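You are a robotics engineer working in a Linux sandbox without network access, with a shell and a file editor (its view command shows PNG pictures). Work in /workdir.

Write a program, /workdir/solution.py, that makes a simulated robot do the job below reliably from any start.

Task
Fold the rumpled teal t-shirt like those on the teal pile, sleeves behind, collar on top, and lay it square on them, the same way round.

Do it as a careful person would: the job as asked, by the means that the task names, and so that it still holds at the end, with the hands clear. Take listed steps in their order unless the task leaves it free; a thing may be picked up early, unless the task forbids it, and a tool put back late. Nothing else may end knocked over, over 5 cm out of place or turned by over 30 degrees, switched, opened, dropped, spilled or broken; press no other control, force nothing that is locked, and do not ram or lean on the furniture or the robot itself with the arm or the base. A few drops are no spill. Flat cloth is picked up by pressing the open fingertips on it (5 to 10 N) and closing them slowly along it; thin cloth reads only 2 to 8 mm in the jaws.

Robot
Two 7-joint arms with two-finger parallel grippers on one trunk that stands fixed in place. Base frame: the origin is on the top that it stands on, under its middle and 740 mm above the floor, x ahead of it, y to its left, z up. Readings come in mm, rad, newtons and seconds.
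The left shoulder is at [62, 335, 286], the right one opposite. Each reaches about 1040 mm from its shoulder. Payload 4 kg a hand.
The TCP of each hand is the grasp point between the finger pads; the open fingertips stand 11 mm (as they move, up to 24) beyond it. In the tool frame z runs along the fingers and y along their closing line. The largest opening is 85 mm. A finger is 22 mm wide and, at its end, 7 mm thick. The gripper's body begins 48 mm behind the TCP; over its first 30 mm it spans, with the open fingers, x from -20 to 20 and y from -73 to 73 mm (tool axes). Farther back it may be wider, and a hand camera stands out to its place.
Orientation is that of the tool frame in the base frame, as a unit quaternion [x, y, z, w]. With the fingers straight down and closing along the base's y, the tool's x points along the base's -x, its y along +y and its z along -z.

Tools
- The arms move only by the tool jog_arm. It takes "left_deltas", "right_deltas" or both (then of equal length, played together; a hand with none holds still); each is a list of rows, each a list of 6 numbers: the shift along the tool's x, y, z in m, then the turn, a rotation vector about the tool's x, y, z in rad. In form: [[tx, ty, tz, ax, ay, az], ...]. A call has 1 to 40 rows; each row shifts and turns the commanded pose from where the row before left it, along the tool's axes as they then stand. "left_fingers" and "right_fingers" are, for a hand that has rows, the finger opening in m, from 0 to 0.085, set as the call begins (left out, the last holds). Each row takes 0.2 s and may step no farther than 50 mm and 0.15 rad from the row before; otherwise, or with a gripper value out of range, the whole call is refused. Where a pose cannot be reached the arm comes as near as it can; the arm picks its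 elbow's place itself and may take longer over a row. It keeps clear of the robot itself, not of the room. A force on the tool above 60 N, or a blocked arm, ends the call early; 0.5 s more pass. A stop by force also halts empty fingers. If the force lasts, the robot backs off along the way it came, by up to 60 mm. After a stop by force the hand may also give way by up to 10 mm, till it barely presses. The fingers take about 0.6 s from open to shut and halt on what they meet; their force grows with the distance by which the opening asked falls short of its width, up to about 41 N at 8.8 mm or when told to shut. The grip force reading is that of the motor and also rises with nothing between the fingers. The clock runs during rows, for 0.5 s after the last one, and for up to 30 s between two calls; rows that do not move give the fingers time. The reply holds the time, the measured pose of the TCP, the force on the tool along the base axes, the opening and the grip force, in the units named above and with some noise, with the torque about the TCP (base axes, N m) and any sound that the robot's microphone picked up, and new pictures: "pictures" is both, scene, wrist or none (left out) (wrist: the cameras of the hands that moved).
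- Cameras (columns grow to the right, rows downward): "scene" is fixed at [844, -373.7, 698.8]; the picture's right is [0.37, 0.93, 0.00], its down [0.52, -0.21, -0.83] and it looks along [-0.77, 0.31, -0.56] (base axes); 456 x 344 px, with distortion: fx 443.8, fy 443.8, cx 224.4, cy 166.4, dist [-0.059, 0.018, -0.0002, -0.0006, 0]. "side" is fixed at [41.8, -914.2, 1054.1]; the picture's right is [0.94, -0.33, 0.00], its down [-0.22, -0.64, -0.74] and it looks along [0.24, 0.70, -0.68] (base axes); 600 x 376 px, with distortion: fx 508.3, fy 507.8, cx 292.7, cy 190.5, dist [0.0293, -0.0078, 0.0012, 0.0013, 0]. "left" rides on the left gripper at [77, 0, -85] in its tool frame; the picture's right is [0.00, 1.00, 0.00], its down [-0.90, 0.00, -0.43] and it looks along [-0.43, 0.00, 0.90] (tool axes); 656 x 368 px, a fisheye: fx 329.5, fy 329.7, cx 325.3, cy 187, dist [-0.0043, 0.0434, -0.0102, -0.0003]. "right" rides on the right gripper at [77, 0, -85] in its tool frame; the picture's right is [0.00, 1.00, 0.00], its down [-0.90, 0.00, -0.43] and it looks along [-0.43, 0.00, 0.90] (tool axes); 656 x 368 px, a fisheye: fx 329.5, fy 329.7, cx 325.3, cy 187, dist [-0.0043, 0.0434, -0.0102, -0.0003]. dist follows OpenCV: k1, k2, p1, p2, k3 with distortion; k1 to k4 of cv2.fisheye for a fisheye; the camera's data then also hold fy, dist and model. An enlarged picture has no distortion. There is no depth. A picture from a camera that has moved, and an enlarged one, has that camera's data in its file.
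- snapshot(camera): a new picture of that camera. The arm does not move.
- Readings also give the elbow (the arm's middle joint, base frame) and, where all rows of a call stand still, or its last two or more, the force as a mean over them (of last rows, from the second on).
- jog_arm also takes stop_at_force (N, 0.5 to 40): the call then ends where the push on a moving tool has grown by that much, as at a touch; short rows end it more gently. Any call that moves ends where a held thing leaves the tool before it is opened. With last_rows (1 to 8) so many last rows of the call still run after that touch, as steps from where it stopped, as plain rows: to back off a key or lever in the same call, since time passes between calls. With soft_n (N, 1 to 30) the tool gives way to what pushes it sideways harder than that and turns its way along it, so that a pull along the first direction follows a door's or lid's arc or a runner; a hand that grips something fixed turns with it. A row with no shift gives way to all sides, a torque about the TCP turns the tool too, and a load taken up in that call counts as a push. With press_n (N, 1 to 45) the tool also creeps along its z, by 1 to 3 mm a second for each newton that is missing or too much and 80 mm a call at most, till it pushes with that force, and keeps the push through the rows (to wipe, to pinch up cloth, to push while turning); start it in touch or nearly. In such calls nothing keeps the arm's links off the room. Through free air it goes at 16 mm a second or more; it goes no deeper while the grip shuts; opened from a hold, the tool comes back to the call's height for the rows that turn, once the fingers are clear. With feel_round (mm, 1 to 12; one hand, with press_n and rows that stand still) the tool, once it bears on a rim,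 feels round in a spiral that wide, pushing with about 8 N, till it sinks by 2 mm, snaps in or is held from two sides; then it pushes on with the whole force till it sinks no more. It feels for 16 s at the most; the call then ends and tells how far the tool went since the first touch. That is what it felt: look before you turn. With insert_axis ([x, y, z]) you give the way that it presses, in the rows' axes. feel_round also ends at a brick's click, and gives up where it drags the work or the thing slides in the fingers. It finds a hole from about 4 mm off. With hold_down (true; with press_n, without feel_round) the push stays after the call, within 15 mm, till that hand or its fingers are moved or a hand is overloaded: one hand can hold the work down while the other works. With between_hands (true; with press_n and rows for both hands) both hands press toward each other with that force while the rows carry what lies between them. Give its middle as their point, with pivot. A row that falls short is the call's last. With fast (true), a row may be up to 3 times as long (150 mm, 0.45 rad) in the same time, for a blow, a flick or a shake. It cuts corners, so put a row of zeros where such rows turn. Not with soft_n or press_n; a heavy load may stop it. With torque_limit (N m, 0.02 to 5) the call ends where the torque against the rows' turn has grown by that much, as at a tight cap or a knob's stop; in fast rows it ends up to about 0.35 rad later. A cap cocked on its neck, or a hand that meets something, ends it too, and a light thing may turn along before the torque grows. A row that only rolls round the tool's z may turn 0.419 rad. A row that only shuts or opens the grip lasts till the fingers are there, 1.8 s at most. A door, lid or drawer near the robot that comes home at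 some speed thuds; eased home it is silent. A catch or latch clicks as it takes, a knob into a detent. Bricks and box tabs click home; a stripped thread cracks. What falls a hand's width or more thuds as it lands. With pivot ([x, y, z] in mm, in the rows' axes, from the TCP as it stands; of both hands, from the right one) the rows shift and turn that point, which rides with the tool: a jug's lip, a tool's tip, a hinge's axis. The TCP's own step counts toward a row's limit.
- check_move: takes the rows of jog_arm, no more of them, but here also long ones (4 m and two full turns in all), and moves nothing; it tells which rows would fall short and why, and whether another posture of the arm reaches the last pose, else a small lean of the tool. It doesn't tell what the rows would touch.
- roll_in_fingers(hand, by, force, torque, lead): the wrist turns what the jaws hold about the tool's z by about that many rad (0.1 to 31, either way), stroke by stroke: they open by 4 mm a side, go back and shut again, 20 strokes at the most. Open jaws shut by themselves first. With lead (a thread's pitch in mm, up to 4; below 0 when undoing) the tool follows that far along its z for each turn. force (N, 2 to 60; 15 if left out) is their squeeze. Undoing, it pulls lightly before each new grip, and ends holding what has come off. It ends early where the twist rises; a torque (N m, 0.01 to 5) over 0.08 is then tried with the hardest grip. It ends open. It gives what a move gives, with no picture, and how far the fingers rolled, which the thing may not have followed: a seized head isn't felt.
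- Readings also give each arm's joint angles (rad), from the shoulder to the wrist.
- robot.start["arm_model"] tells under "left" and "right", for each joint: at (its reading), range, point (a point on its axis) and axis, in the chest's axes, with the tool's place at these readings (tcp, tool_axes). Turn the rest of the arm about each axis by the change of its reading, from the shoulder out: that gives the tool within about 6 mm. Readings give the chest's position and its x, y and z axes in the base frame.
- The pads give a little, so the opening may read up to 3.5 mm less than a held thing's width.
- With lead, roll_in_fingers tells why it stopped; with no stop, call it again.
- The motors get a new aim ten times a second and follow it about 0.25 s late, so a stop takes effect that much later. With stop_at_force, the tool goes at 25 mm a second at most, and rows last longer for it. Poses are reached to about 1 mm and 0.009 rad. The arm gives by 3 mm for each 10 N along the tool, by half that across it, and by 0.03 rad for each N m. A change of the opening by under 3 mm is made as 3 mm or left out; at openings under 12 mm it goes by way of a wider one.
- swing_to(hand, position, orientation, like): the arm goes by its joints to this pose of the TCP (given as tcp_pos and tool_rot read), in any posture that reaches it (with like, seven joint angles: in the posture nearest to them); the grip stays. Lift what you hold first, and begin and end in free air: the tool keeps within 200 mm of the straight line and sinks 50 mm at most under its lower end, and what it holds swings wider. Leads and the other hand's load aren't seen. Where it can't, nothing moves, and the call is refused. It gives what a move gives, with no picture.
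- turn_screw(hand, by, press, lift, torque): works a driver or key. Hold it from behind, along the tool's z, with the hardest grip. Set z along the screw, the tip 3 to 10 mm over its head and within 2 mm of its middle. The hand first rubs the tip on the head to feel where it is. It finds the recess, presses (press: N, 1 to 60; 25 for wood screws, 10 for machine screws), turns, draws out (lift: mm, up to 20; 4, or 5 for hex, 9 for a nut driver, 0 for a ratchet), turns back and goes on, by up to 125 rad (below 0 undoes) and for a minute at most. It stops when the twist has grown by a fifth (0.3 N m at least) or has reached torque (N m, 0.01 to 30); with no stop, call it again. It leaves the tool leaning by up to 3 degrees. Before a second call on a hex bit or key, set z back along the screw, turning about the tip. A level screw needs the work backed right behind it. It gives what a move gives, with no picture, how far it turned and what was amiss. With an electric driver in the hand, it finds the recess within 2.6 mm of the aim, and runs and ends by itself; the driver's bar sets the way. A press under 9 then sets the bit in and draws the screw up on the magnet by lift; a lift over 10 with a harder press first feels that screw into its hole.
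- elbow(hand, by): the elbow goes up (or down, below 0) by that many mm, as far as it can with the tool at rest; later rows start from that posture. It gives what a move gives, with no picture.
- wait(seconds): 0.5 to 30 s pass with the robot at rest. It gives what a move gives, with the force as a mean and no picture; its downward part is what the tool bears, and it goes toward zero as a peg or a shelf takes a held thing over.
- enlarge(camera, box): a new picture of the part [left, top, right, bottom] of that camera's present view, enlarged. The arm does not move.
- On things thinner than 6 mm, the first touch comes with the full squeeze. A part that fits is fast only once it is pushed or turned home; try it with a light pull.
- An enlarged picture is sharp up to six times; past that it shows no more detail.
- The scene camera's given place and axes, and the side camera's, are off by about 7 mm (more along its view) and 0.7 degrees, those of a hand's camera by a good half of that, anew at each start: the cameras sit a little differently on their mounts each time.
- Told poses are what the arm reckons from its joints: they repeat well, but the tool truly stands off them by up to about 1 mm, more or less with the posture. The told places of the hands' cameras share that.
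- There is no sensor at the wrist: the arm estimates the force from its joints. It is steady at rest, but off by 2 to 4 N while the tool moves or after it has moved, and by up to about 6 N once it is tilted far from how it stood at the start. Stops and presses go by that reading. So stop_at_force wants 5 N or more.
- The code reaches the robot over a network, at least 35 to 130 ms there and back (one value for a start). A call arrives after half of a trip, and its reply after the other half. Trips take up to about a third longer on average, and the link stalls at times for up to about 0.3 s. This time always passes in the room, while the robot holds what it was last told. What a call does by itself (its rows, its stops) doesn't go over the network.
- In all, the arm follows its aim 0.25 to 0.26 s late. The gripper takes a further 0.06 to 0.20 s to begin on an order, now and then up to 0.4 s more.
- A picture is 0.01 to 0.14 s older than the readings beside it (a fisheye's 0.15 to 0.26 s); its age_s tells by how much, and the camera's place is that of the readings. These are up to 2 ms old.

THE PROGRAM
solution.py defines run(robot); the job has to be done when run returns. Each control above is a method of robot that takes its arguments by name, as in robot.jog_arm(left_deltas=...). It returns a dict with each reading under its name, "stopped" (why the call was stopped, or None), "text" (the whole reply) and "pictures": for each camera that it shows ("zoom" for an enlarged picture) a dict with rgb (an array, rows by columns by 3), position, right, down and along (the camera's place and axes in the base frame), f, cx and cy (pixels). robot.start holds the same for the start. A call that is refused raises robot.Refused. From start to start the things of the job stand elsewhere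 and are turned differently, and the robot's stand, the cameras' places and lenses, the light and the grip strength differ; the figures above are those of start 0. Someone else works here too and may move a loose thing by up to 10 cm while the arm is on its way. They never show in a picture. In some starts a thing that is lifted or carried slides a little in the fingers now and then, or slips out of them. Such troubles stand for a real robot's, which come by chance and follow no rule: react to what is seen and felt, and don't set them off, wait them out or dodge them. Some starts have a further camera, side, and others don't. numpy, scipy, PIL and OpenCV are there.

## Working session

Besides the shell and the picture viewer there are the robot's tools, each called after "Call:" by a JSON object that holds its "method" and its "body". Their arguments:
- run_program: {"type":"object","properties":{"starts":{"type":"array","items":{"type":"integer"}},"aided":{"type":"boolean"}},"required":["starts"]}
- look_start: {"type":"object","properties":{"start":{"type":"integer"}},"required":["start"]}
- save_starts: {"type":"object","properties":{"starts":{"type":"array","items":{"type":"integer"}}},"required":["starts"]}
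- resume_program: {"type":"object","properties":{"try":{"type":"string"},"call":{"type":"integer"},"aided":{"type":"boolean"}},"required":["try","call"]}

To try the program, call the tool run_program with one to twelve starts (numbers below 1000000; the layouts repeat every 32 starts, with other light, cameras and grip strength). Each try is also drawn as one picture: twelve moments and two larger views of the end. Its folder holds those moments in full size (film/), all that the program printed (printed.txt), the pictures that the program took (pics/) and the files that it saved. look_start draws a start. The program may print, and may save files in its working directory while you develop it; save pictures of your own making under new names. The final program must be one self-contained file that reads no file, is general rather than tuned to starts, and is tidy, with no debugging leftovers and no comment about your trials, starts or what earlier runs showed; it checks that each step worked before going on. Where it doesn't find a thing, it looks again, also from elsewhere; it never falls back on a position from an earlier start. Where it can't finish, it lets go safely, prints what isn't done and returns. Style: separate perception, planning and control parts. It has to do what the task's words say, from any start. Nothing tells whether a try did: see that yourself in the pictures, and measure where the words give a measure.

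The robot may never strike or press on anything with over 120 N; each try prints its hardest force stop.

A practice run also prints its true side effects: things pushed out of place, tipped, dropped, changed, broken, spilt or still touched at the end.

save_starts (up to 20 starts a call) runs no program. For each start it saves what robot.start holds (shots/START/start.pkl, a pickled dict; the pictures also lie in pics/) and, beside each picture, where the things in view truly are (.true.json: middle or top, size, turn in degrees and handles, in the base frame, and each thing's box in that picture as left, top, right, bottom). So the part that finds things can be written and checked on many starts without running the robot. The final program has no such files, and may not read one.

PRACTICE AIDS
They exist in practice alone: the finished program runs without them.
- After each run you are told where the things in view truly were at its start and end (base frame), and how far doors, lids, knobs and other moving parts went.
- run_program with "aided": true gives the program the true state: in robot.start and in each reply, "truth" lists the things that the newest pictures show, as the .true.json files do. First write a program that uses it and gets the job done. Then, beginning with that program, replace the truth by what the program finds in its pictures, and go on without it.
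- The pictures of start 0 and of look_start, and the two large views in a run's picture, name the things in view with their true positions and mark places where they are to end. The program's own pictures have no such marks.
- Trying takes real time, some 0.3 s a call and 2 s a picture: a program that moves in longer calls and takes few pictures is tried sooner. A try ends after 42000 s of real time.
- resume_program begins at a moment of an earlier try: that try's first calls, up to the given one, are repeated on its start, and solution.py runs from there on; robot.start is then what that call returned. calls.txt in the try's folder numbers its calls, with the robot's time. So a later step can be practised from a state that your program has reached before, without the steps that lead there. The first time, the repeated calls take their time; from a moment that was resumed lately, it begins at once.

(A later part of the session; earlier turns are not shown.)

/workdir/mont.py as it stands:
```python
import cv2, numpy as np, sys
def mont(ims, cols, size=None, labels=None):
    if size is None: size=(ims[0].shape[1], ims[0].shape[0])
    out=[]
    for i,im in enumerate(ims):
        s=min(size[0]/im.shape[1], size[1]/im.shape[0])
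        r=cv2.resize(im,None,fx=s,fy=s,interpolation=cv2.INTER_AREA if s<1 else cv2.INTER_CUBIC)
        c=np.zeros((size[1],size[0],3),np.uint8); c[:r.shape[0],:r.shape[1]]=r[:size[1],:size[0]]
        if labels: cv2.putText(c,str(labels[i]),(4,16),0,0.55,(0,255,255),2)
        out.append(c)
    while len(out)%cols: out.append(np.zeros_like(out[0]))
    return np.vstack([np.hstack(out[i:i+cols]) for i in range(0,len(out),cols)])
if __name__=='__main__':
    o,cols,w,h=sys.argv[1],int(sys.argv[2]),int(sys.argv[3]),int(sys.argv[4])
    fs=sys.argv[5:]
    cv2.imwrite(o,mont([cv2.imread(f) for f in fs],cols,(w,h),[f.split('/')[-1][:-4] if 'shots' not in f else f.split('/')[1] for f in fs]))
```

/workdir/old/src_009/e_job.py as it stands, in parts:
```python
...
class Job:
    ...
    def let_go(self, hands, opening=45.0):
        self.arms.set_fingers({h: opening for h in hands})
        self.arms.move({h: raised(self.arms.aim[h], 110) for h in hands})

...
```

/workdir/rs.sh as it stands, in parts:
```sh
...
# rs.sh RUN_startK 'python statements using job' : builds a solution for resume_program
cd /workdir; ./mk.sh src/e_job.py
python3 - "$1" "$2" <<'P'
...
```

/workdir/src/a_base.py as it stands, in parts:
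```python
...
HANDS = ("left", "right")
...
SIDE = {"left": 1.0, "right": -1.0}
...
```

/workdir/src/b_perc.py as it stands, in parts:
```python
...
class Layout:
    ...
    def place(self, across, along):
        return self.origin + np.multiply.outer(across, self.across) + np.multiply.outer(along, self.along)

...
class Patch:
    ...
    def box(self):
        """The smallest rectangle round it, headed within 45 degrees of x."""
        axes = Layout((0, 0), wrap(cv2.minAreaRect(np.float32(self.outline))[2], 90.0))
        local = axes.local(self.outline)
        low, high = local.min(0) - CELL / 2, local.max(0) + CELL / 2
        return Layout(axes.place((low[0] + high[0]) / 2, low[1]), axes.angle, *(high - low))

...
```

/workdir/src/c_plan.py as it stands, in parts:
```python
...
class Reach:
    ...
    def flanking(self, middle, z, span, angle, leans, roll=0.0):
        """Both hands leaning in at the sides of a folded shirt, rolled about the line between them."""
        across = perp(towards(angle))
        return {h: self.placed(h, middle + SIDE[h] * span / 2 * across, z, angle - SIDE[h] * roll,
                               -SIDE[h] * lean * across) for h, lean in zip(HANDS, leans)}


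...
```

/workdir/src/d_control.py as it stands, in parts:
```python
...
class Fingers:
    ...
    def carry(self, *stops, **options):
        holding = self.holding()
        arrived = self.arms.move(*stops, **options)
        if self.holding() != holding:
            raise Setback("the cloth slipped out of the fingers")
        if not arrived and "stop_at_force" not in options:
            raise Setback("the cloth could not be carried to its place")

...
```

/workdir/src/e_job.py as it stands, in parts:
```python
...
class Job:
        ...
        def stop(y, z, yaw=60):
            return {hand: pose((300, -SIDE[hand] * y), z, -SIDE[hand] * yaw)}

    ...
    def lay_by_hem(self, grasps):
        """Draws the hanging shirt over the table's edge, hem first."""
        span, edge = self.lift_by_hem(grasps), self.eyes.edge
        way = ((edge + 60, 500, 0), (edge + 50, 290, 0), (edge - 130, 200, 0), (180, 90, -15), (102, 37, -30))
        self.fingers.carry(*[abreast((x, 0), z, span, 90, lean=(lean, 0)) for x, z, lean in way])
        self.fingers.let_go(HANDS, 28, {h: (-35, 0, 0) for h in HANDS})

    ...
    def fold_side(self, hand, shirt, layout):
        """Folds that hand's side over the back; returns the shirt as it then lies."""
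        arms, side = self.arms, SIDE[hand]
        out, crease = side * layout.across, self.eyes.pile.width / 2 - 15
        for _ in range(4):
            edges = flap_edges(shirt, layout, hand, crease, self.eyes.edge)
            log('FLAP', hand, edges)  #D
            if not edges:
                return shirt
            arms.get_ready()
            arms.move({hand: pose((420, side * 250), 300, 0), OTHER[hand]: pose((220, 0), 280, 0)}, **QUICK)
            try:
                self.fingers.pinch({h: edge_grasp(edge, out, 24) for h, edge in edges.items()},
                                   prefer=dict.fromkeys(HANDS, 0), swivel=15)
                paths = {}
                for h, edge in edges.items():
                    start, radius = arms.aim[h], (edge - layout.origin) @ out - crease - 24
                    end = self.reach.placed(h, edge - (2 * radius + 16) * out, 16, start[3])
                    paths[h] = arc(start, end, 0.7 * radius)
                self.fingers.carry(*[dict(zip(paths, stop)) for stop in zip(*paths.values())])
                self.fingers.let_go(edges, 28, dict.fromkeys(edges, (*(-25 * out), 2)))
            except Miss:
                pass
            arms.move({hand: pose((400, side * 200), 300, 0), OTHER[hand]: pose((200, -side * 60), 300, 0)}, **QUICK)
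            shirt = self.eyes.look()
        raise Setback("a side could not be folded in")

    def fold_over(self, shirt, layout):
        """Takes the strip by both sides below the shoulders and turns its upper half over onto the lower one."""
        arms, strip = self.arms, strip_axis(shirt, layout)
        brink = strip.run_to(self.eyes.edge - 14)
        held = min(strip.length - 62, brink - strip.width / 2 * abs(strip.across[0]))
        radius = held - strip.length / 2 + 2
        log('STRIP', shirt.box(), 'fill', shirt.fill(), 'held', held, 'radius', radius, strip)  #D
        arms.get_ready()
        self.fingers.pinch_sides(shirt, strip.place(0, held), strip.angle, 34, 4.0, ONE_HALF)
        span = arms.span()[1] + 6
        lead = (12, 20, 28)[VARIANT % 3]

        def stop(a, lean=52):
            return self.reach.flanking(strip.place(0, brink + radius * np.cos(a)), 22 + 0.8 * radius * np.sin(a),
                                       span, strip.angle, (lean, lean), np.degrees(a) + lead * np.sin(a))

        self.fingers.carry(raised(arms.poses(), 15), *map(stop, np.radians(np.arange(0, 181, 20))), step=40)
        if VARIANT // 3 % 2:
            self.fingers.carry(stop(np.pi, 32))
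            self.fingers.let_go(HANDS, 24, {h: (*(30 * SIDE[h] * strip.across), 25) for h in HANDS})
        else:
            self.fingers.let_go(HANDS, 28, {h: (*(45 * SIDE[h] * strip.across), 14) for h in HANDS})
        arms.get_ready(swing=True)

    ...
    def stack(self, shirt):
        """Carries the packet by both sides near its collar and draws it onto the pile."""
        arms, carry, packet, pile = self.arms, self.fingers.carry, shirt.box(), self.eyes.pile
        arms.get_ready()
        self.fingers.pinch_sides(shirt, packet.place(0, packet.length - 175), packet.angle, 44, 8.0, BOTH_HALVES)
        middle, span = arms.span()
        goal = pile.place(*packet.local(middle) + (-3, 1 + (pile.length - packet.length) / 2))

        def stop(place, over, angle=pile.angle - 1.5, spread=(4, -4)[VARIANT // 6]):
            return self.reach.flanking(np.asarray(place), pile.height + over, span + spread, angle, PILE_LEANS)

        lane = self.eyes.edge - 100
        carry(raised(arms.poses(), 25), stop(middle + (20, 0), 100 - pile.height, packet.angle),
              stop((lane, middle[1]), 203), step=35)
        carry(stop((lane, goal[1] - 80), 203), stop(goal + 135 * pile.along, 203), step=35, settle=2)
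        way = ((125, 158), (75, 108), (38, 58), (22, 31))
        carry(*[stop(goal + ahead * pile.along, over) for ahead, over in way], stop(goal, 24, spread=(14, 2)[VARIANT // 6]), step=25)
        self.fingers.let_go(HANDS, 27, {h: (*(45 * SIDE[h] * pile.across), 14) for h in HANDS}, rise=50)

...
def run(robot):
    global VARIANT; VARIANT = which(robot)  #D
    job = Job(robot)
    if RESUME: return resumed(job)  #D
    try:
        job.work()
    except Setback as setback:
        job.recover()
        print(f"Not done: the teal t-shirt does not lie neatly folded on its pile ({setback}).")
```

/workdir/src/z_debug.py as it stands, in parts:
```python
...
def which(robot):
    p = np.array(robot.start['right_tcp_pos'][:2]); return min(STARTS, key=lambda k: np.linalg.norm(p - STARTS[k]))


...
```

```bash
cd /workdir && cat src/c_plan.py
```

```text
# ----------------------------------------------------------------- planning

FINGERS_DOWN = Rot.from_quat([1, 0, 0, 0])
UPPER_ARM, FOREARM, WRIST_TO_TCP = 421.0, 314.0, 310.0
# The hand with its cameras as balls in the tool frame: x, y, z, radius.
HAND_BALLS = np.array([[0, 0, 0, 22], [0, 36, -50, 26], [0, -36, -50, 26], [0, 0, -110, 46], [0, 0, -180, 48],
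                       [0, 0, -250, 48], [0, 0, -310, 55], [77, 0, -85, 28], [60, 0, -160, 45], [-45, 0, -100, 25]])

Grasp = namedtuple("Grasp", "spot closing opening")


def pose(xy, z, yaw, lean=(0.0, 0.0)):
    """A hand pose: TCP, heading of the camera's side, and lean of the fingers (degrees)."""
    return np.array([xy[0], xy[1], z, yaw, lean[0], lean[1]], float)


def rotation(p):
    lean = Rot.from_rotvec([p[5], -p[4], 0.0], degrees=True)
    return lean * Rot.from_euler("z", p[3], degrees=True) * FINGERS_DOWN


def shifted(p, xy=(0.0, 0.0), z=0.0):
    return p + np.array([xy[0], xy[1], z, 0, 0, 0.0])


def raised(poses, by):
    return {h: shifted(p, z=by) for h, p in poses.items()}


def tip_length(opening):
    """How far the fingertips stand beyond the TCP."""
    return 24.0 - 57.0 * (1.0 - np.sqrt(1.0 - (opening / 114.0 - 0.105) ** 2))


def tip_of(p):
    return p[:3] + rotation(p).apply([0, 0, tip_length(0.0)])


def tip_pose(xy, z, yaw, lean=(0.0, 0.0)):
    """The pose that puts the tips of the shut fingers at that place."""
    p = pose(xy, z, yaw, lean)
    p[:3] -= rotation(p).apply([0, 0, tip_length(0.0)])
    return p


def pitched_pose(spot, yaw, pitch, opening):
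    """The pose that sets both open fingertips on the table, pitched toward the camera's side."""
    side, angle, tip = towards(yaw), np.radians(pitch), tip_length(opening)
    height = tip * np.cos(angle) + 10.0 * abs(np.sin(angle))
    return pose(spot - side * (tip - 8.0) * np.sin(angle), height, yaw, side * pitch)


def astride_pose(spot, inward, yaw, opening, thickness):
    """The pose with the inner pad on a stack at the spot and the outer pad on the table beside it."""
    p = pose(spot, thickness, yaw, inward * np.degrees(np.arcsin(thickness / (opening + 7.0))))
    closing = rotation(p).apply([0, 1, 0])
    p[:3] -= np.sign(closing[:2] @ inward) * closing * opening / 2 + rotation(p).apply([0, 0, tip_length(opening)])
    return p


def lookout(hand, y=150.0):
    return pose((245, SIDE[hand] * y), 550, 0, (17, 0))


def over_pile(y):
    return pose((230, y), 480, 0, (15, 0))


def parked(hand):
    return pose((400, SIDE[hand] * 330), 450, 0, (20, 0))


def abreast(middle, z, span, yaw, turn=0.0, lean=(0.0, 0.0)):
    """Both hands level, a span apart on a line turned from y, their cameras yawed inward."""
    line = span / 2 * perp(towards(turn))
    return {h: pose(np.asarray(middle) + SIDE[h] * line, z, turn - SIDE[h] * yaw, lean) for h in HANDS}


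class Reach:
    """Chooses hand poses that the arms can take."""

    def __init__(self, start):
        self.shoulder = {h: np.add(start["chest position"], start["arm_model"][h]["point"][1]) for h in HANDS}

    def bearing(self, hand, xy):
        return heading(np.asarray(xy)[:2] - self.shoulder[hand][:2])

    def unwound(self, hand, p):
        """The same pose with its yaw counted from the arm's bearing, and the wrist's turn in it."""
        bearing = self.bearing(hand, p[:3] - rotation(p).apply([0, 0, WRIST_TO_TCP]))
        turn = wrap(p[3] - bearing)
        return pose(p, p[2], bearing + turn, p[4:]), turn

    def strain(self, hand, p):
        """By how many degrees the pose lies outside the arm's comfortable range."""
        along = rotation(p).apply([0, 0, 1])
        wrist = p[:3] - WRIST_TO_TCP * along - self.shoulder[hand]
        span = np.linalg.norm(wrist)
        reach = np.clip(span, 262.0, 727.0)
        drop = np.arccos((FOREARM ** 2 + reach ** 2 - UPPER_ARM ** 2) / (2 * FOREARM * reach))
        slope = np.arcsin(wrist[2] / span) - drop
        forearm = np.append(unit(wrist[:2]) * np.cos(slope), np.sin(slope))
        bend = np.degrees(np.arccos(np.clip(forearm @ along, -1, 1)))
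        return max(bend - 106.0, 0.0) + abs(span - reach) / 3

    def intrusion(self, hand, p):
        """How deep the hand would reach into the trunk or the arms' feet."""
        centres = p[:3] + rotation(p).apply(HAND_BALLS[:, :3])
        columns = [((0.0, 0.0), 58.0, 130.0), ((-20.0, 0.0), 35.0, 900.0)]
        columns += [(self.shoulder[h][:2], 58.0, 400.0 if h == hand else 700.0) for h in HANDS]
        deepest = 0.0
        for middle, radius, top in columns:
            aside = np.linalg.norm(centres[:, :2] - middle, axis=1) - radius
            gap = np.where(centres[:, 2] > top, np.hypot(np.maximum(aside, 0), centres[:, 2] - top), aside)
            deepest = max(deepest, (HAND_BALLS[:, 3] - gap).max())
        return deepest

    def allows(self, hand, p):
        return self.strain(hand, p) < 4 and self.intrusion(hand, p) < 6

    def eased(self, hand, p):
        """The pose with the least extra lean that keeps the arm off its joint limits."""
        if self.strain(hand, p) == 0:
            return p
        out = np.r_[0, 0, 0, 0, towards(self.bearing(hand, p))]
        options = [p + out * extra for extra in sorted(range(-40, 92, 2), key=abs)]
        return min(options, key=lambda q: self.strain(hand, q))

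    def placed(self, hand, xy, z, yaw, lean=(0.0, 0.0)):
        """A pose with the fingertips at that place, leaning as much more as reach and room demand."""
        options = []
        for back in range(0, 41, 2):
            p = self.eased(hand, tip_pose(xy, z, yaw, np.subtract(lean, (back, 0))))
            options.append(tip_pose(xy, z, yaw, p[4:]))
            if self.intrusion(hand, options[-1]) == 0:
                break
        return min(options, key=lambda p: self.intrusion(hand, p))

    def stance(self, hand, grasp, prefer, swivel):
        """The pose for a pinch on the table, its line swivelled and its fingers pitched no more than needed."""
        best, lowest = None, np.inf
        choices = itertools.product(range(-swivel, swivel + 1, 15), range(-48, 49, 6), (90, -90))
        for cost, twist, pitch, flip in sorted((0.6 * abs(t) + 0.5 * abs(p), t, p, f) for t, p, f in choices):
            if cost >= lowest:
                break
            yaw = heading(grasp.closing) + twist + flip
            p, turn = self.unwound(hand, pitched_pose(grasp.spot, yaw, pitch, grasp.opening))
            cost += 8 * self.strain(hand, p) + 4 * self.intrusion(hand, p)
            cost += 0.05 * abs(p[3] - prefer) + 3 * max(abs(turn) - 140, 0)
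            if cost < lowest:
                best, lowest = p, cost
        return best

    def flanking(self, middle, z, span, angle, leans, roll=0.0):
        """Both hands leaning in at the sides of a folded shirt, rolled about the line between them."""
        across = perp(towards(angle))
        return {h: self.placed(h, middle + SIDE[h] * span / 2 * across, z, angle - SIDE[h] * roll,
                               -SIDE[h] * lean * across) for h, lean in zip(HANDS, leans)}


def farthest(points, direction):
    reach = points @ unit(direction)
    ends = points[reach > reach.max() - 3.0]
    return ends[np.linalg.norm(ends - np.median(ends, axis=0), axis=1).argmin()]


def edge_point(patch, inside, out):
    """Where a line from a point inside the cloth leaves it."""
    line = np.asarray(inside) + np.outer(np.arange(0.0, 300.0), out)
    return line[np.argmax(patch.depth(line) < 0)]


def outward_at(patch, end):
    return unit(end - patch.points[np.linalg.norm(patch.points - end, axis=1) < 45].mean(0))


def edge_grasp(edge, out, bite=22.0, opening=32.0):
    """A pinch across an edge, with the inner pad that far inside it."""
    return Grasp(edge + (opening / 2 - bite) * out, out, opening)


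def by_hand(grasps):
    """Gives the grasp farther to the left to the left hand."""
    return dict(zip(HANDS, sorted(grasps, key=lambda grasp: -grasp.spot[1])))


def heap_grasps(patch, table_edge):
    """Pinches at the tips of a heap, first those far from its middle with little cloth round them."""
    def standing_out(end):
        around = (np.linalg.norm(patch.points - end, axis=1) < 50).sum() * CELL ** 2
        return np.linalg.norm(end - patch.centre) - around / 25

    ends = sorted((end for end in patch.outline[::2] if end[0] < table_edge - 12), key=standing_out)
    while ends:
        tip, out = ends[-1], outward_at(patch, ends[-1])
        yield Grasp(tip - 16.0 * out, perp(out), 45.0)
        ends = [end for end in ends if np.linalg.norm(end - tip) > 60]


def hem_grasps(patch, corners):
    """Pinches across the hem, just inside its two corners."""
    along, grasps = unit(corners[1] - corners[0]), []
    for corner, outward in zip(corners, (-along, along)):
        side = edge_point(patch, corner - 40 * outward + 16 * perp(along), outward)
        hem = edge_point(patch, side - 14 * outward, -perp(along))
        grasps.append(edge_grasp(hem + 2 * outward, -perp(along)))
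    return grasps


def flap_edges(patch, layout, hand, crease, table_edge):
    """Where sleeve and hem corner still stand out past the crease on that hand's side, by the hand to take them."""
    out = SIDE[hand] * layout.across
    upper = patch.outline[(layout.local(patch.outline)[:, 1] > layout.length - 182)
                          & (patch.outline[:, 0] < table_edge - 15)]
    if len(upper) == 0:
        raise Setback("the shirt no longer lies open")
    tip = upper[(upper @ out).argmax()]
    edges = {hand: edge_point(patch, tip - 6 * layout.along - 30 * out, out),
             OTHER[hand]: edge_point(patch, layout.place(SIDE[hand] * 60, 30), out)}
    return {h: edge for h, edge in edges.items() if (edge - layout.origin) @ out > crease + 34}


def recentred(patch, layout, hand):
    """The layout moved across to where the seam on that hand's side now lies."""
    out = SIDE[hand] * layout.across
    seam = [(edge_point(patch, layout.place(0, along), out) - layout.origin) @ out for along in (50, 130, 210)]
    shift = np.clip(np.median(seam) - layout.width / 2, -20, 20)
    return Layout(layout.origin + shift * out, layout.angle, layout.width, layout.length)


def strip_axis(patch, layout):
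    """The middle line, from hem to collar, of a shirt of that layout once its sides are folded in."""
    box = patch.box()
    low, high = (np.mean([edge_point(patch, box.place(0, along + step), way * box.across)
                          for way in (1, -1) for step in (-20, 0, 20)], axis=0) for along in (60, 360))
    hem = edge_point(patch, low, unit(low - high))
    length = np.clip(layout.length + 2 - layout.local(hem)[1], SHIRT_LENGTH - 30, SHIRT_LENGTH + 4)
    return Layout(hem, heading(high - low), box.width, length)


def arc(start, end, height):
    """Poses on half an ellipse from start to end."""
    return [shifted(start + (end - start) * (1 - np.cos(a)) / 2, z=height * np.sin(a))
            for a in np.radians(np.arange(20, 181, 20))]



def check_strip(shirt, pile, slack):
    box = shirt.box()
    if abs(box.width - pile.width + 18) > 24 * slack or 1 - shirt.fill() > 0.15 * slack or box.length < 380:
        raise Setback("its sides are not folded in straight")


def check_packet(shirt, pile, slack):
    box = shirt.box()
    if max(abs(box.width - pile.width), abs(box.length - pile.length - 8)) > 20 * slack:
        raise Setback("it is not folded to the size of those on the pile")
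    if 1 - shirt.fill() > 0.16 * slack:
        raise Setback("it is not folded square")
    check_print(shirt, box, pile, slack)


def check_print(shirt, box, pile, slack):
    """The print has to lie in that rectangle as it does on the pile."""
    seen, wanted = shirt.emblem(), pile.patch.emblem()
    if seen is None or wanted is None or (np.abs(box.local(seen) - pile.local(wanted)) > (20 * slack, 28 * slack)).any():
        raise Setback("its front is not on top as on the pile")


def check_stacked(top, pile, slack):
    """Compares the pile's top after stacking with the one before."""
    local = pile.local(top.patch.outline) - (0, pile.length / 2)
    beyond = np.array([local.max(0), -local.min(0)]) - (pile.width / 2, pile.length / 2)
    log('beyond', beyond.ravel(), 'height', top.height, pile.height, 'creases', top.creases, pile.creases, 'emblem', pile.local(top.patch.emblem()) - pile.local(pile.patch.emblem()) if top.patch.emblem() is not None else None)  #D
    if top.height < pile.height + 6:
        raise Setback("it does not lie on the pile")
    if beyond.max() > 19 * slack or beyond.sum(0).max() > 22 * slack:
        raise Setback("it stands out beyond the pile")
    if top.creases > pile.creases + 1000 * slack ** 2:
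        raise Setback("it does not lie smooth")
    check_print(top.patch, pile, pile, slack)
```

```bash
cd /workdir && cat src/d_control.py; cat src/z_debug.py; cat st.sh; ls runs | tail -15
```

```text
# ------------------------------------------------------------------ control

QUICK = dict(fast=True, step=90.0)
PINCH_FORCE = 7.0
EMPTY_JAWS, ONE_HALF, BOTH_HALVES = 0.3, 1.8, 5.6


class Arms:
    """Moves both hands through poses given in the base frame."""

    def __init__(self, robot, reach):
        self.robot, self.reach = robot, reach
        self.state = dict(robot.start)
        self.aim = {h: self.measured(h) for h in HANDS}
        self.opening = {h: self.width(h) for h in HANDS}

    def measured(self, hand):
        position = np.array(self.state[hand + "_tcp_pos"], float)
        turn = Rot.from_quat(self.state[hand + "_tool_rot"])
        along = turn.apply([0, 0, 1])
        lean = unit(along[:2]) * np.degrees(np.arccos(np.clip(-along[2], -1, 1)))
        upright = Rot.from_rotvec([lean[1], -lean[0], 0.0], degrees=True).inv() * turn
        return self.reach.unwound(hand, pose(position, position[2], heading(upright.apply([1, 0, 0])), lean))[0]

    def width(self, hand):
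        return self.state[hand + "_grip_width"]

    def poses(self, hands=HANDS):
        return {h: self.aim[h] for h in hands}

    def span(self):
        """The middle between both hands' fingertips, and their distance."""
        left, right = (tip_of(self.aim[h])[:2] for h in HANDS)
        return (left + right) / 2, np.linalg.norm(left - right)

    def move(self, *stops, step=48.0, fingers=None, settle=0, **options):
        """Goes through the stops, each a dict of poses by hand, all hands in step; tells whether it arrived."""
        turn = 0.3 if options.get("fast") else 0.135
        paths = {h: [self.aim[h]] for h in HANDS if any(h in stop for stop in stops)}
        for stop in stops:
            legs = {h: (path[-1], self.reach.eased(h, stop[h]) if h in stop else path[-1]) for h, path in paths.items()}
            rows = 1
            for a, b in legs.values():
                angle = np.radians(np.linalg.norm((b - a)[3:])) * 1.05
                rows = max(rows, int(np.ceil(max(np.linalg.norm((b - a)[:3]) / step, angle / turn))))
            while any(self._widest_turn(a, b, rows) > turn * 1.08 for a, b in legs.values()):
                rows += 1
            for h, (a, b) in legs.items():
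                paths[h] += list(np.linspace(a, b, rows + 1)[1:])
        return self._play({h: path[1:] + path[-1:] * settle for h, path in paths.items()}, fingers, options)

    def stay(self, hands, fingers, rows=1, **options):
        return self._play({h: [self.aim[h]] * rows for h in hands}, fingers, options)

    @staticmethod
    def _widest_turn(a, b, rows):
        turns = [rotation(p) for p in np.linspace(a, b, rows + 1)]
        return max((p.inv() * q).magnitude() for p, q in zip(turns, turns[1:]))

    def _play(self, paths, fingers, options):
        if DRY: paths = {h: [shifted(p, z=max(0, 135 * np.clip((520 - p[1]) / 250, 0, 1) - p[2])) for p in path] for h, path in paths.items()}; options = {k: v for k, v in options.items() if k == 'fast'}  #D
        for first in range(0, max(map(len, paths.values()), default=0), 40):
            call = dict(options)
            for hand, path in paths.items():
                call[hand + "_deltas"] = [self._row(hand, p) for p in path[first:first + 40]]
                if fingers is not None:
                    call[hand + "_fingers"], self.opening[hand] = fingers / 1000.0, fingers
            self.state.update(self.robot.jog_arm(**call))
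            if not all([self._arrived(hand, "press_n" in options) for hand in paths]):
                return False
        return True

    def _row(self, hand, p):
        back, shift = rotation(self.aim[hand]).inv(), p[:3] - self.aim[hand][:3]
        self.aim[hand] = p
        return np.r_[back.apply(shift) / 1000.0, (back * rotation(p)).as_rotvec()].tolist()

    def _arrived(self, hand, pressing):
        now, stopped = self.measured(hand), self.state["stopped"]
        off = np.linalg.norm(now[:3] - self.aim[hand][:3])
        askew = (rotation(now).inv() * rotation(self.aim[hand])).magnitude()
        if pressing or stopped or off > 8.0 or askew > 0.06 or f"{hand} hand out of reach" in self.state["text"]:
            self.aim[hand] = now
        return not stopped and (pressing or off < 15.0)

    def swing(self, hand, p, roll=0.0):
        """Takes the arm to the pose with its elbow up, or turned outward by a roll below 0."""
        p = self.reach.eased(hand, p)
        plain = np.radians([roll - SIDE[hand] * self.reach.bearing(hand, p), 12, roll, 86, 0, 80, 0]).tolist()
        try:
            self.state.update(self.robot.swing_to(hand=hand, position=p[:3].tolist(), like=plain,
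                                                  orientation=rotation(p).as_quat().tolist()))
        except self.robot.Refused:
            log('REFUSED swing')  #D
            self.move({hand: p})
        self.aim[hand] = self.measured(hand)

    def get_ready(self, swing=False):
        """Brings both arms forward with their elbows up."""
        ready = {h: pose((440, SIDE[h] * 200), 320, 0) for h in HANDS}
        swing = swing or not self.move(ready, **QUICK)
        for hand in HANDS:
            if swing or abs(np.degrees(self.state[hand + "_joint angles"][2])) > 22:
                self.swing(hand, ready[hand])


class Eyes:
    """Takes pictures with the hand cameras and keeps what is known of the table."""

    def __init__(self, robot, arms):
        self.robot, self.arms = robot, arms
        self.mount = {h: np.zeros(6) for h in HANDS}
        self.edge = self.pile = None

    def pictures_from(self, poses):
        if not self.arms.move(poses, fingers=85, settle=2, **QUICK):
            for hand, p in poses.items():
                self.arms.swing(hand, p)
        return [remounted(self.robot.snapshot(camera=h)["pictures"][h], self.mount[h]) for h in poses]

    def survey(self):
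        """Learns how the cameras sit, where the table ends and where the pile lies."""
        for hand in sorted(HANDS, key=lambda h: -SIDE[h] * self.arms.aim[h][1]):
            self.arms.swing(hand, parked(hand))
        rounds = [{"left": over_pile(600), "right": pose((330, -150), 300, 120)},
                  {"left": pose((280, 560), 330, 100, (0, 10)), "right": pose((300, -130), 450, -80, (0, -10))},
                  {"left": pose((330, 250), 300, -120), "right": pose((330, -250), 280, 0)},
                  {h: lookout(h) for h in HANDS}]
        views = [view for poses in rounds for view in zip(poses, self.pictures_from(poses))]
        if find_table_edge([picture for _, picture in views[-2:]]) is None:
            views += zip(HANDS, self.pictures_from({h: shifted(lookout(h), (110, 0), -60) for h in HANDS}))
        self.edge = find_table_edge([picture for _, picture in views[-2:]])
        if self.edge is None:
            raise Setback("the table's edge was not found")
        self.mount = calibrate(views, self.edge)
        self.edge = find_table_edge([remounted(picture, self.mount[h]) for h, picture in views[-2:]]) or self.edge
        self.pile = self.view_pile()
        log('edge', self.edge, 'mount', {h: (m * [1, 1, 1, 1000, 1000, 1000]).round(1).tolist() for h, m in self.mount.items()})  #D

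    def above(self, y):
        return self.pictures_from({"left": over_pile(y)})[0]

    def view_pile(self):
        """The pile as it now is, seen from above and from aside."""
        for y in (600 if self.pile is None else self.pile.centre[1], 450, 760):
            rough = find_pile(self.above(y))
            if rough is not None:
                aside, above = (self.above(rough.centre[1] - shift) for shift in (130, 0))
                height = print_height((aside, above), rough.centre)
                patch = find_pile(above, height) or rough
                pile = Pile(patch, height, crease_area(above, patch, height))
                if self.pile is None: log('pile (array([%.1f, %.1f])' % tuple(pile.centre), pile, height)  #D
                return pile
        raise Setback("the teal pile was not found")

    def look(self, height=FLAT_HEIGHT):
        """The shirt on the table beside the pile."""
        zone = MAP_Y < self.pile.centre[1] - self.pile.width / 2 - 25
        for y in (150, 450):
            patches = find_patches(self.pictures_from({h: lookout(h, y) for h in HANDS}), height, zone)
            if patches:
                return patches[0]
        raise Setback("it is not to be seen on the table")


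class Fingers:
    """Pinches, carries and lets go of cloth, minding what the jaws read."""

    def __init__(self, arms):
        self.arms, self.misses = arms, 0

    def holding(self):
        return [h for h in HANDS if self.arms.opening[h] == 0 and self.arms.width(h) > EMPTY_JAWS]

    def pinch(self, grasps, prefer=None, swivel=90):
        arms = self.arms
        opening = max(grasp.opening for grasp in grasps.values()) + 10 * self.misses
        self._press_on({h: arms.reach.stance(h, grasp._replace(opening=opening), (prefer or {}).get(h, arms.aim[h][3]),
                                             swivel) for h, grasp in grasps.items()}, opening)
        arms.stay(grasps, 0, press_n=PINCH_FORCE)
        self._confirm(grasps, EMPTY_JAWS)

    def pinch_sides(self, shirt, middle, angle, bite, thickness, least):
        """Pinches all plies at both side edges: the inner pads stay put while the outer ones sweep the table."""
        arms, bite = self.arms, bite + 5 * self.misses
        inward = {h: -SIDE[h] * perp(towards(angle)) for h in HANDS}
        spots = {h: edge_point(shirt, middle, -inward[h]) + bite * inward[h] for h in HANDS}

        def astride(opening):
            return {h: astride_pose(spots[h], inward[h], angle, opening, thickness + self.misses) for h in HANDS}

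        self._press_on(astride(bite + 10), bite + 10)
        for opening in (bite - 6, 22):
            arms.move(astride(opening), fingers=opening, settle=1, press_n=PINCH_FORCE)
        arms.move(astride(12), fingers=0, settle=2, press_n=PINCH_FORCE)
        self._confirm(HANDS, least)

    def pinch_top(self, hand, spot, height):
        """Feels down to cloth that lies at about that height and pinches its top."""
        arms = self.arms
        arms.move({hand: pose(spot, height + 160, 0)}, {hand: pose(spot, height + 60, 0)}, fingers=50)
        arms.move({hand: pose(spot, height - 30, 0)}, step=10, stop_at_force=6.0)
        arms.stay([hand], 50, 3, press_n=PINCH_FORCE)
        arms.stay([hand], 0, press_n=PINCH_FORCE)
        self._confirm([hand], EMPTY_JAWS)

    def _press_on(self, down, opening):
        arms = self.arms
        log('pinch', down)  #D
        if not (all(arms.reach.allows(h, p) for h, p in down.items())
                and arms.move(raised(down, 90), fingers=opening, **QUICK)
                and arms.move(raised(down, 20), raised(down, 5))):
            raise Setback("the cloth lies out of reach")
        arms.stay(down, opening, 3, press_n=PINCH_FORCE)

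    def _confirm(self, hands, least):
        if DRY or all(self.arms.width(h) > least for h in hands):
            self.misses = 0
            return
        self.let_go(hands)
        self.misses = (self.misses + 1) % 3
        log('MISS', self.misses)  #D
        raise (Miss if self.misses else Setback)("the cloth could not be pinched")

    def carry(self, *stops, **options):
        holding = self.holding()
        arrived = self.arms.move(*stops, **options)
        if self.holding() != holding:
            raise Setback("the cloth slipped out of the fingers")
        if not arrived and "stop_at_force" not in options:
            raise Setback("the cloth could not be carried to its place")

    def let_go(self, hands, opening=45, slide=None, rise=100):
        """Opens, slides out from under the cloth by a shift for each hand, and rises."""
        arms = self.arms
        arms.stay(hands, opening)
        clear = {h: shifted(p, slide[h], slide[h][2]) if slide else p for h, p in arms.poses(hands).items()}
        arms.move(clear, raised(clear, rise))


STARTS = {0:(474,-412),1:(470,-531),2:(356,-117),3:(367,-278),4:(453,-301),5:(482,-361),6:(498,-439),7:(431,-159),8:(461,-289),9:(438,-140),10:(404,-484),11:(445,-312)}
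def which(robot):
    p = np.array(robot.start['right_tcp_pos'][:2]); return min(STARTS, key=lambda k: np.linalg.norm(p - STARTS[k]))


# ---- development wrapper
import time as _time, pickle as _pickle
_T0 = _time.time()
np.set_printoptions(precision=1, suppress=True, linewidth=200)
def log(*a):
    with open('log.txt', 'a') as f: f.write('[%4.0f] ' % (_time.time() - _T0) + ' '.join(str(x) for x in a) + '\n')
class _Spy:
    def __init__(s, r):
        s._r = r; s.start = r.start; s.Refused = r.Refused; s.n = 0; s.truth = None; s._truth(r.start)
        if 'arm_model' not in s.start or 'left_tcp_pos' not in s.start:
            s.start = dict(s.wait(seconds=0.5)); s.start['arm_model'] = {h: {'point': [0, [62.5, SIDE[h] * 334.8, 0]]} for h in HANDS}
    def _truth(s, rep):
        for t in rep.get('truth') or []:
            if t['name'] == 'teal t-shirt':
                s.truth = t; I = lambda v: np.array(v).astype(int).tolist()
                log('      TRUE', I(t['own_corners']), 'neck', I(t['neck']), 'open', t['lies_open'], 'top', t['top_z'], {k: v for k, v in t.items() if k not in ('name', 'centre', 'corners', 'own_corners', 'neck', 'lies_open', 'top_z')} or '')
    cam = None
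    def peek(s, at, half=210):
        if s.cam is None: s.cam = s._r.snapshot(camera='scene')['pictures']['scene']; s.n += 1
        p = s.cam; o = np.array(at) - p['position']; z = o @ p['along']; u = p['cx'] + p['f'] * (o @ p['right']) / z; v = p['cy'] + p['f'] * (o @ p['down']) / z; r = half * p['f'] / z
        H, W = p['rgb'].shape[:2]; box = [int(np.clip(a, 0, b)) for a, b in zip((u - r, v - .85 * r, u + r, v + .85 * r), (W, H, W, H))]
        if box[2] - box[0] > 30 and box[3] - box[1] > 30:
            rep = s._r.enlarge(camera='scene', box=box); s.n += 1; s._truth(rep)
            cv2.imwrite('peek%03d.jpg' % s.n, rep['pictures']['zoom']['rgb'][..., ::-1])
    def __getattr__(s, name):
        f = getattr(s._r, name)
        def call(**kw):
            rep = f(**kw); s.n += 1
            I = lambda v: np.round(v).astype(int).tolist()
            hs = [h for h in HANDS if h + '_tcp_pos' in rep and (h + '_deltas' in kw or name != 'jog_arm')]
            if hs: log(f'  #{s.n} {name} t={rep["time_s"]:.1f}', *[f"| {h[0]} {I(rep[h+'_tcp_pos'])} F{I(rep[h+'_ft_force'])} w{rep[h+'_grip_width']} q{I(np.degrees(rep[h+'_joint angles']))} e{I(rep[h+'_elbow'])}".replace(', ', ',') for h in hs], rep['stopped'] or '')
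            for l in rep['text'].split('\n'):
                if hs and not l.startswith(('time_s', 'left_', 'right_', 'chest', 'left joints', 'right joints', 'stops so far', 'hardest press', 'stopped in')): log('      NOTE', l)
            if rep.get('pictures'):
                _pickle.dump(dict(pictures=rep['pictures'], truth=rep.get('truth')), open('c%03d.pkl' % s.n, 'wb')); 
                if not (name == 'snapshot' and s.lastname == 'snapshot'): s._truth(rep)
            s.lastname = name
            return rep
        return call
    lastname = ''
_run = run
def run(robot):
    _run(_Spy(robot))

RESUME = False
#!/bin/bash
# st.sh RUN : one-line story of each try
for d in $(ls -d runs/$1_start* | sort -t t -k3 -n); do echo -n "${d#runs/*_start}: "; grep -E "STATE|SETBACK| span|MISS|STRIP|PACKET|FINAL|FLAP|FLAW|beyond|CLEAR|REFUSED" $d/log.txt | sed -E 's/^\[ *[0-9]*\] //; s/STATE laid area ([0-9]+)[0-9]{3}\.0 misfit ([0-9.]+) <o \[ *([-0-9]+).* ang ([-0-9.]+) w ([0-9]+) len ([0-9]+).* print ([0-9]+)/LAID(a\1 m\2 x\3 \4° \5x\6 p\7)/; s/STATE ([a-zA-Z]{2})[a-z]* area.*/\1/; s/hem span ([0-9]+).* turn (-?[0-9]+).*/h\1,\2/; s/span ([0-9]+).*/s\1/; s/SETBACK (.*)/X[\1]/; s/FLAP.*\{\}//; s/FLAP (.).*/F\1/; s/(STRIP|PACKET|FINAL) <.* ang ([-0-9.]+) w ([0-9]+) len ([0-9]+)> fill 0(\...)[0-9]*/\1(\2° \3x\4 \5)/; s/ collar.*//; s/ held.*//' | tr '\n' ' ' | tr -s ' '; echo; done
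022_start7
022_start8
022_start9
023_start0
023_start1
023_start10
023_start11
023_start2
023_start3
023_start4
023_start5
023_start6
023_start7
023_start8
023_start9
```

```bash
cd /workdir && cp -r src old/src_023 && python3 - <<'E'
import re
p='src/e_job.py'; s=open(p).read()
s=s.replace("self.eyes.pile.width / 2 - 15","self.eyes.pile.width / 2 - 13")
s=s.replace("        lead = (12, 20, 28)[VARIANT % 3]\n","")
s=s.replace("""        def stop(a, lean=52):
            return self.reach.flanking(strip.place(0, brink + radius * np.cos(a)), 22 + 0.8 * radius * np.sin(a),
                                       span, strip.angle, (lean, lean), np.degrees(a) + lead * np.sin(a))
""","""        def stop(a):
            return self.reach.flanking(strip.place(0, brink + radius * np.cos(a)), 22 + 0.8 * radius * np.sin(a),
                                       span, strip.angle, (52, 52), np.degrees(a) + 20 * np.sin(a))
""")
s=s.replace("""        if VARIANT // 3 % 2:
            self.fingers.carry(stop(np.pi, 32))
            self.fingers.let_go(HANDS, 24, {h: (*(30 * SIDE[h] * strip.across), 25) for h in HANDS})
        else:
            self.fingers.let_go(HANDS, 28,""","""        self.fingers.let_go(HANDS, 28,""")
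s=s.replace("spread=(4, -4)[VARIANT // 6]):","spread=0):")
s=s.replace("""        carry(*[stop(goal + ahead * pile.along, over) for ahead, over in way], stop(goal, 24, spread=(14, 2)[VARIANT // 6]), step=25)
""","""        carry(*[stop(goal + ahead * pile.along, over) for ahead, over in way], stop(goal, 24, spread=6), step=25)
""")
s=s.replace("    global VARIANT; VARIANT = which(robot)  #D\n","")
open(p,'w').write(s)
p='src/c_plan.py'; s=open(p).read()
s=s.replace("abs(box.width - pile.width + 18) > 24","abs(box.width - pile.width + 18) > 24")
s=s.replace("max(abs(box.width - pile.width), abs","max(abs(box.width - pile.width + 9), abs")
s=s.replace("beyond.max() > 19 * slack or beyond.sum(0).max() > 22 * slack","beyond.max() > 15 * slack or beyond.sum(0).max() > 16 * slack")
s=s.replace("181, 20))]\n\n\n\ndef check_strip","181, 20))]\n\n\ndef check_strip")
open(p,'w').write(s)
E
grep -n VARIANT src/*.py; ./st.sh 023 | cut -c1-700
```

```text
0: he dr s542 st h335,0 LAID(a159 m1.2 x66 0.5° 349x474 p0) Fl Fr STRIP(1.5° 181x469 .92) PACKET(-0.0° 191x226 .96) FINAL(0.0° 200x222 .91) off [-1. -2.] beyond [-7. -5. -3. -3.1] height 95.0 53.0 creases 320.0 136.0 emblem [ 0.5 -7.3] 
1: he dr s552 st h336,1 LAID(a165 m1.1 x52 -1.5° 350x484 p0) Fl Fr STRIP(-1.2° 186x470 .93) PACKET(-1.6° 198x230 .88) FINAL(2.6° 209x223 .91) off [ 1.8 -3.2] beyond [-4.9 -3.2 0.8 -3.4] height 88.0 52.0 creases 388.0 160.0 emblem [ 2.3 -3.4] 
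2: he dr s528 st h334,-0 LAID(a160 m1.0 x74 -1.1° 350x466 p0) Fl Fr STRIP(0.3° 183x448 .94) PACKET(-1.1° 190x241 .91) FINAL(3.1° 203x232 .91) off [ 0.2 -2.3] beyond [-7.2 1.6 -0.9 1.5] height 85.0 54.0 creases 1660.0 292.0 emblem [-6.9 -6. ] X[it does not lie smooth] CLEAR <o [129. 711.] c [246. 717.] ang 3.0 w 203 len 233> 85.0 CLEAR <o [130. 717.] c [245. 719.] ang 1.0 w 210 len 230> 53.0 he dr s570 st X[the cloth lies out of reach] he dr s570 st s494 re h340,-2 LAID(a169 m0.9 x49 4.8° 352x489 p0) Fl Fr STRIP(6.1° 181x488 .91) PACKET(3.4° 197x230 .94) FINAL(0.0° 208x233 .90) off [-2.2 2. ] beyond [ 1. -1. -3. 3.4] height 84.0 56.0 creases 260.0 232.0 emblem [ 12.9 -13.5] 
3: he dr s535 st h335,0 LAID(a171 m1.0 x43 3.7° 357x484 p0) Fl Fr STRIP(4.4° 187x484 .91) PACKET(3.4° 191x236 .91) FINAL(0.0° 194x225 .88) off [-2.4 -1. ] beyond [-9. -5. -7. -0.2] height 97.0 55.0 creases 256.0 228.0 emblem [-9. 3.1] 
4: he dr s505 st h336,-5 LAID(a160 m1.0 x63 1.8° 351x480 p0) Fl Fr STRIP(2.0° 184x468 .92) PACKET(1.5° 190x233 .93) FINAL(-1.6° 209x230 .89) off [-3.1 -0. ] beyond [-1.1 -3. -1. 4.5] height 91.0 55.0 creases 236.0 188.0 emblem [ 5. -9.2] 
5: he dr s539 st h334,-3 LAID(a154 m1.1 x71 -0.8° 345x466 p0) Fl Fr STRIP(0.0° 188x449 .94) PACKET(0.0° 204x237 .88) FINAL(0.0° 214x237 .89) off [-2.4 1.4] beyond [3.4 0.2 0.6 3.9] height 87.0 53.0 creases 580.0 120.0 emblem [ 6.9 -17.4] 
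6: he dr s543 st h332,0 LAID(a162 m1.2 x59 -1.6° 349x477 p0) Fl Fr STRIP(-0.9° 193x468 .93) PACKET(0.0° 202x235 .93) FINAL(1.8° 213x226 .90) off [-0.3 -4.4] beyond [-3. -4.6 6.9 -1.1] height 90.0 52.0 creases 96.0 144.0 emblem [-0. -9.4] 
7: he dr s541 st h332,0 LAID(a166 m1.2 x49 4.1° 351x483 p0) Fl Fr STRIP(4.7° 183x481 .92) PACKET(4.2° 190x234 .90) X[it is not folded to the size of those on the pile] CLEAR <o [131. 720.] c [245. 720.] ang -0.0 w 209 len 228> 55.0 he dr s404 st MISS 1 st s355 re h288,94 LAID(a114 m8.1 x78 -3.9° 323x422 p1228) s402 st s562 re dr s557 st MISS 1 st s495 re dr s553 st s503 X[the shirt could not be spread] CLEAR <o [129. 719.] c [244. 719.] ang -0.1 w 212 len 230> 51.0 he dr s570 st s570 re dr s544 st s448 re dr s570 st s484 re h338,9 LAID(a162 m1.3 x55 3.5° 347x490 p0) Fl Fr STRIP(3.8° 183x477 .91) PACKET(5.3° 199x235 .90) FINAL(1.2° 210x230 .90) off [-0.6 8. ] beyond [ 6.8 -2.3 -9. 0.9] height
8: he dr s570 st s545 re h334,-0 LAID(a159 m0.9 x67 -1.8° 350x479 p0) Fl Fr STRIP(0.0° 190x462 .92) PACKET(-0.8° 200x237 .91) FINAL(3.8° 213x226 .92) off [0.6 1.8] beyond [ 4.1 -3.6 -1.9 -0.7] height 90.0 55.0 creases 536.0 304.0 emblem [ 13.9 -16.5] 
9: he dr s514 st h337,-3 LAID(a153 m1.2 x75 -1.6° 349x471 p0) Fl Fr STRIP(-0.8° 182x446 .94) PACKET(-0.7° 194x231 .93) FINAL(0.0° 216x233 .88) off [-4.5 -2.2] beyond [ 0.3 -2.6 4.9 6.6] height 88.0 60.0 creases 824.0 312.0 emblem [ 8.7 -16. ] 
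10: he dr s530 st h332,-0 LAID(a160 m1.0 x63 -0.8° 349x481 p0) Fl Fr STRIP(0.0° 186x461 .94) PACKET(0.1° 194x236 .93) FINAL(-0.6° 204x224 .89) off [0.6 4.5] beyond [ 1.1 -2.5 -7.5 -3.1] height 92.0 54.0 creases 180.0 132.0 emblem [7.5 6.3] 
11: he dr s531 st h333,-0 LAID(a170 m1.1 x52 -1.1° 350x484 p0) Fl Fr STRIP(-1.3° 185x471 .93) PACKET(0.0° 192x234 .90) FINAL(0.0° 198x218 .88) off [ 3.1 -2. ] beyond [-9. -2.9 -5. -9.1] height 94.0 53.0 creases 208.0 172.0 emblem [-2.9 7.7] 
```

```bash
cd /workdir && cat runs/023_start0/printed.txt | head -30; ls runs/023_start0 | head -50; grep TRUE runs/023_start0/log.txt | tail -1; cat fin.py; cat sz.py
```

```text
c004.pkl
c005.pkl
c007.pkl
c008.pkl
c010.pkl
c011.pkl
c013.pkl
c014.pkl
c016.pkl
c018.pkl
c020.pkl
c022.pkl
c023.pkl
c037.pkl
c038.pkl
c052.pkl
c053.pkl
c064.pkl
c065.pkl
c079.pkl
c080.pkl
c092.pkl
c093.pkl
c107.pkl
c109.pkl
c111.pkl
c113.pkl
c114.pkl
c135.pkl
c137.pkl
c139.pkl
calls.txt
film.png
log.txt
printed.txt
solution.py
[2540]       TRUE [[125, 586, 68], [135, 633, 73], [258, 675, 73], [281, 582, 71]] neck [137, 621, 73] open 0.25 top 103.0 
#!/usr/bin/env python3
"""fin.py RUN cols mm: every final view, with the pile's real outline box"""
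import sys,cv2
from data import *
from mont import mont
mm=float(sys.argv[3]); ims=[];lab=[]
for name,ps,t,T in tagged(sys.argv[1],'FINAL',True):
    oy=round((pile_y(name.split(':')[0])-17)/50)*50+17; x0,y0=95,-150
    pts=np.stack(np.meshgrid(np.arange(x0,395,mm),np.arange(y0,150,mm)+oy,indexing='ij'),-1)
    im=np.uint8(255*(S.top_view(ps[0],80,pts)[0][...,::-1]/255.)**.8).copy()
    cv2.rectangle(im,(int((-102-y0)/mm),int((130-x0)/mm)),(int((103-y0)/mm),int((360-x0)/mm)),(255,255,255),1)
    if t:
        for k,c in enumerate(t['own_corners']+[t['neck']]): cv2.circle(im,(int((c[1]-y0-oy)/mm),int((c[0]-x0)/mm)),3,[(0,0,255),(0,0,255),(0,255,255),(0,255,255),(255,0,255)][k],1)
    ims.append(im); lab.append(name[4:])
cv2.imwrite('v/a.jpg',mont(ims,int(sys.argv[2]),None,lab))
#!/usr/bin/env python3
"""sz.py RUN TAG..: true quadrilateral"""
import sys,itertools
from data import *
def d(t,T,tag):
    if not t: return '-'
    c=np.array(t['corners'])[:,:2]; c=c[np.argsort(c[:,0])]; n,f=c[:2][np.argsort(c[:2,1])],c[2:][np.argsort(c[2:,1])]
    o=np.zeros(2)
    if c[:,1].mean()>300: o=np.array(next(u['centre'] for u in T if 'folded' in u['name'])[:2])
    a=lambda e:S.heading(e[1]-e[0])-90
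    return f"near x{n[:,0].mean()-o[0]:.0f} y{n[:,1].mean()-o[1]:+.0f} w{np.linalg.norm(n[1]-n[0]):.0f} {a(n):+.1f}° | far x{f[:,0].mean()-o[0]:.0f} y{f[:,1].mean()-o[1]:+.0f} w{np.linalg.norm(f[1]-f[0]):.0f} {a(f):+.1f}° | axis {S.heading(f.mean(0)-n.mean(0)):+.1f}° z{t['top_z']:.0f} c{(np.array(t['centre'])-[*o,0]).astype(int).tolist()} neck{(np.array(t['neck'])-[*o,0]).astype(int).tolist()} hem x{np.mean([p[0] for p in t['own_corners'][:2]])-o[0]:.0f}".replace(', ',',')
for tag in sys.argv[2:]:
    print(tag)
    for n,ps,t,T in tagged(sys.argv[1],tag): print(n[4:],d(t,T,tag))
```

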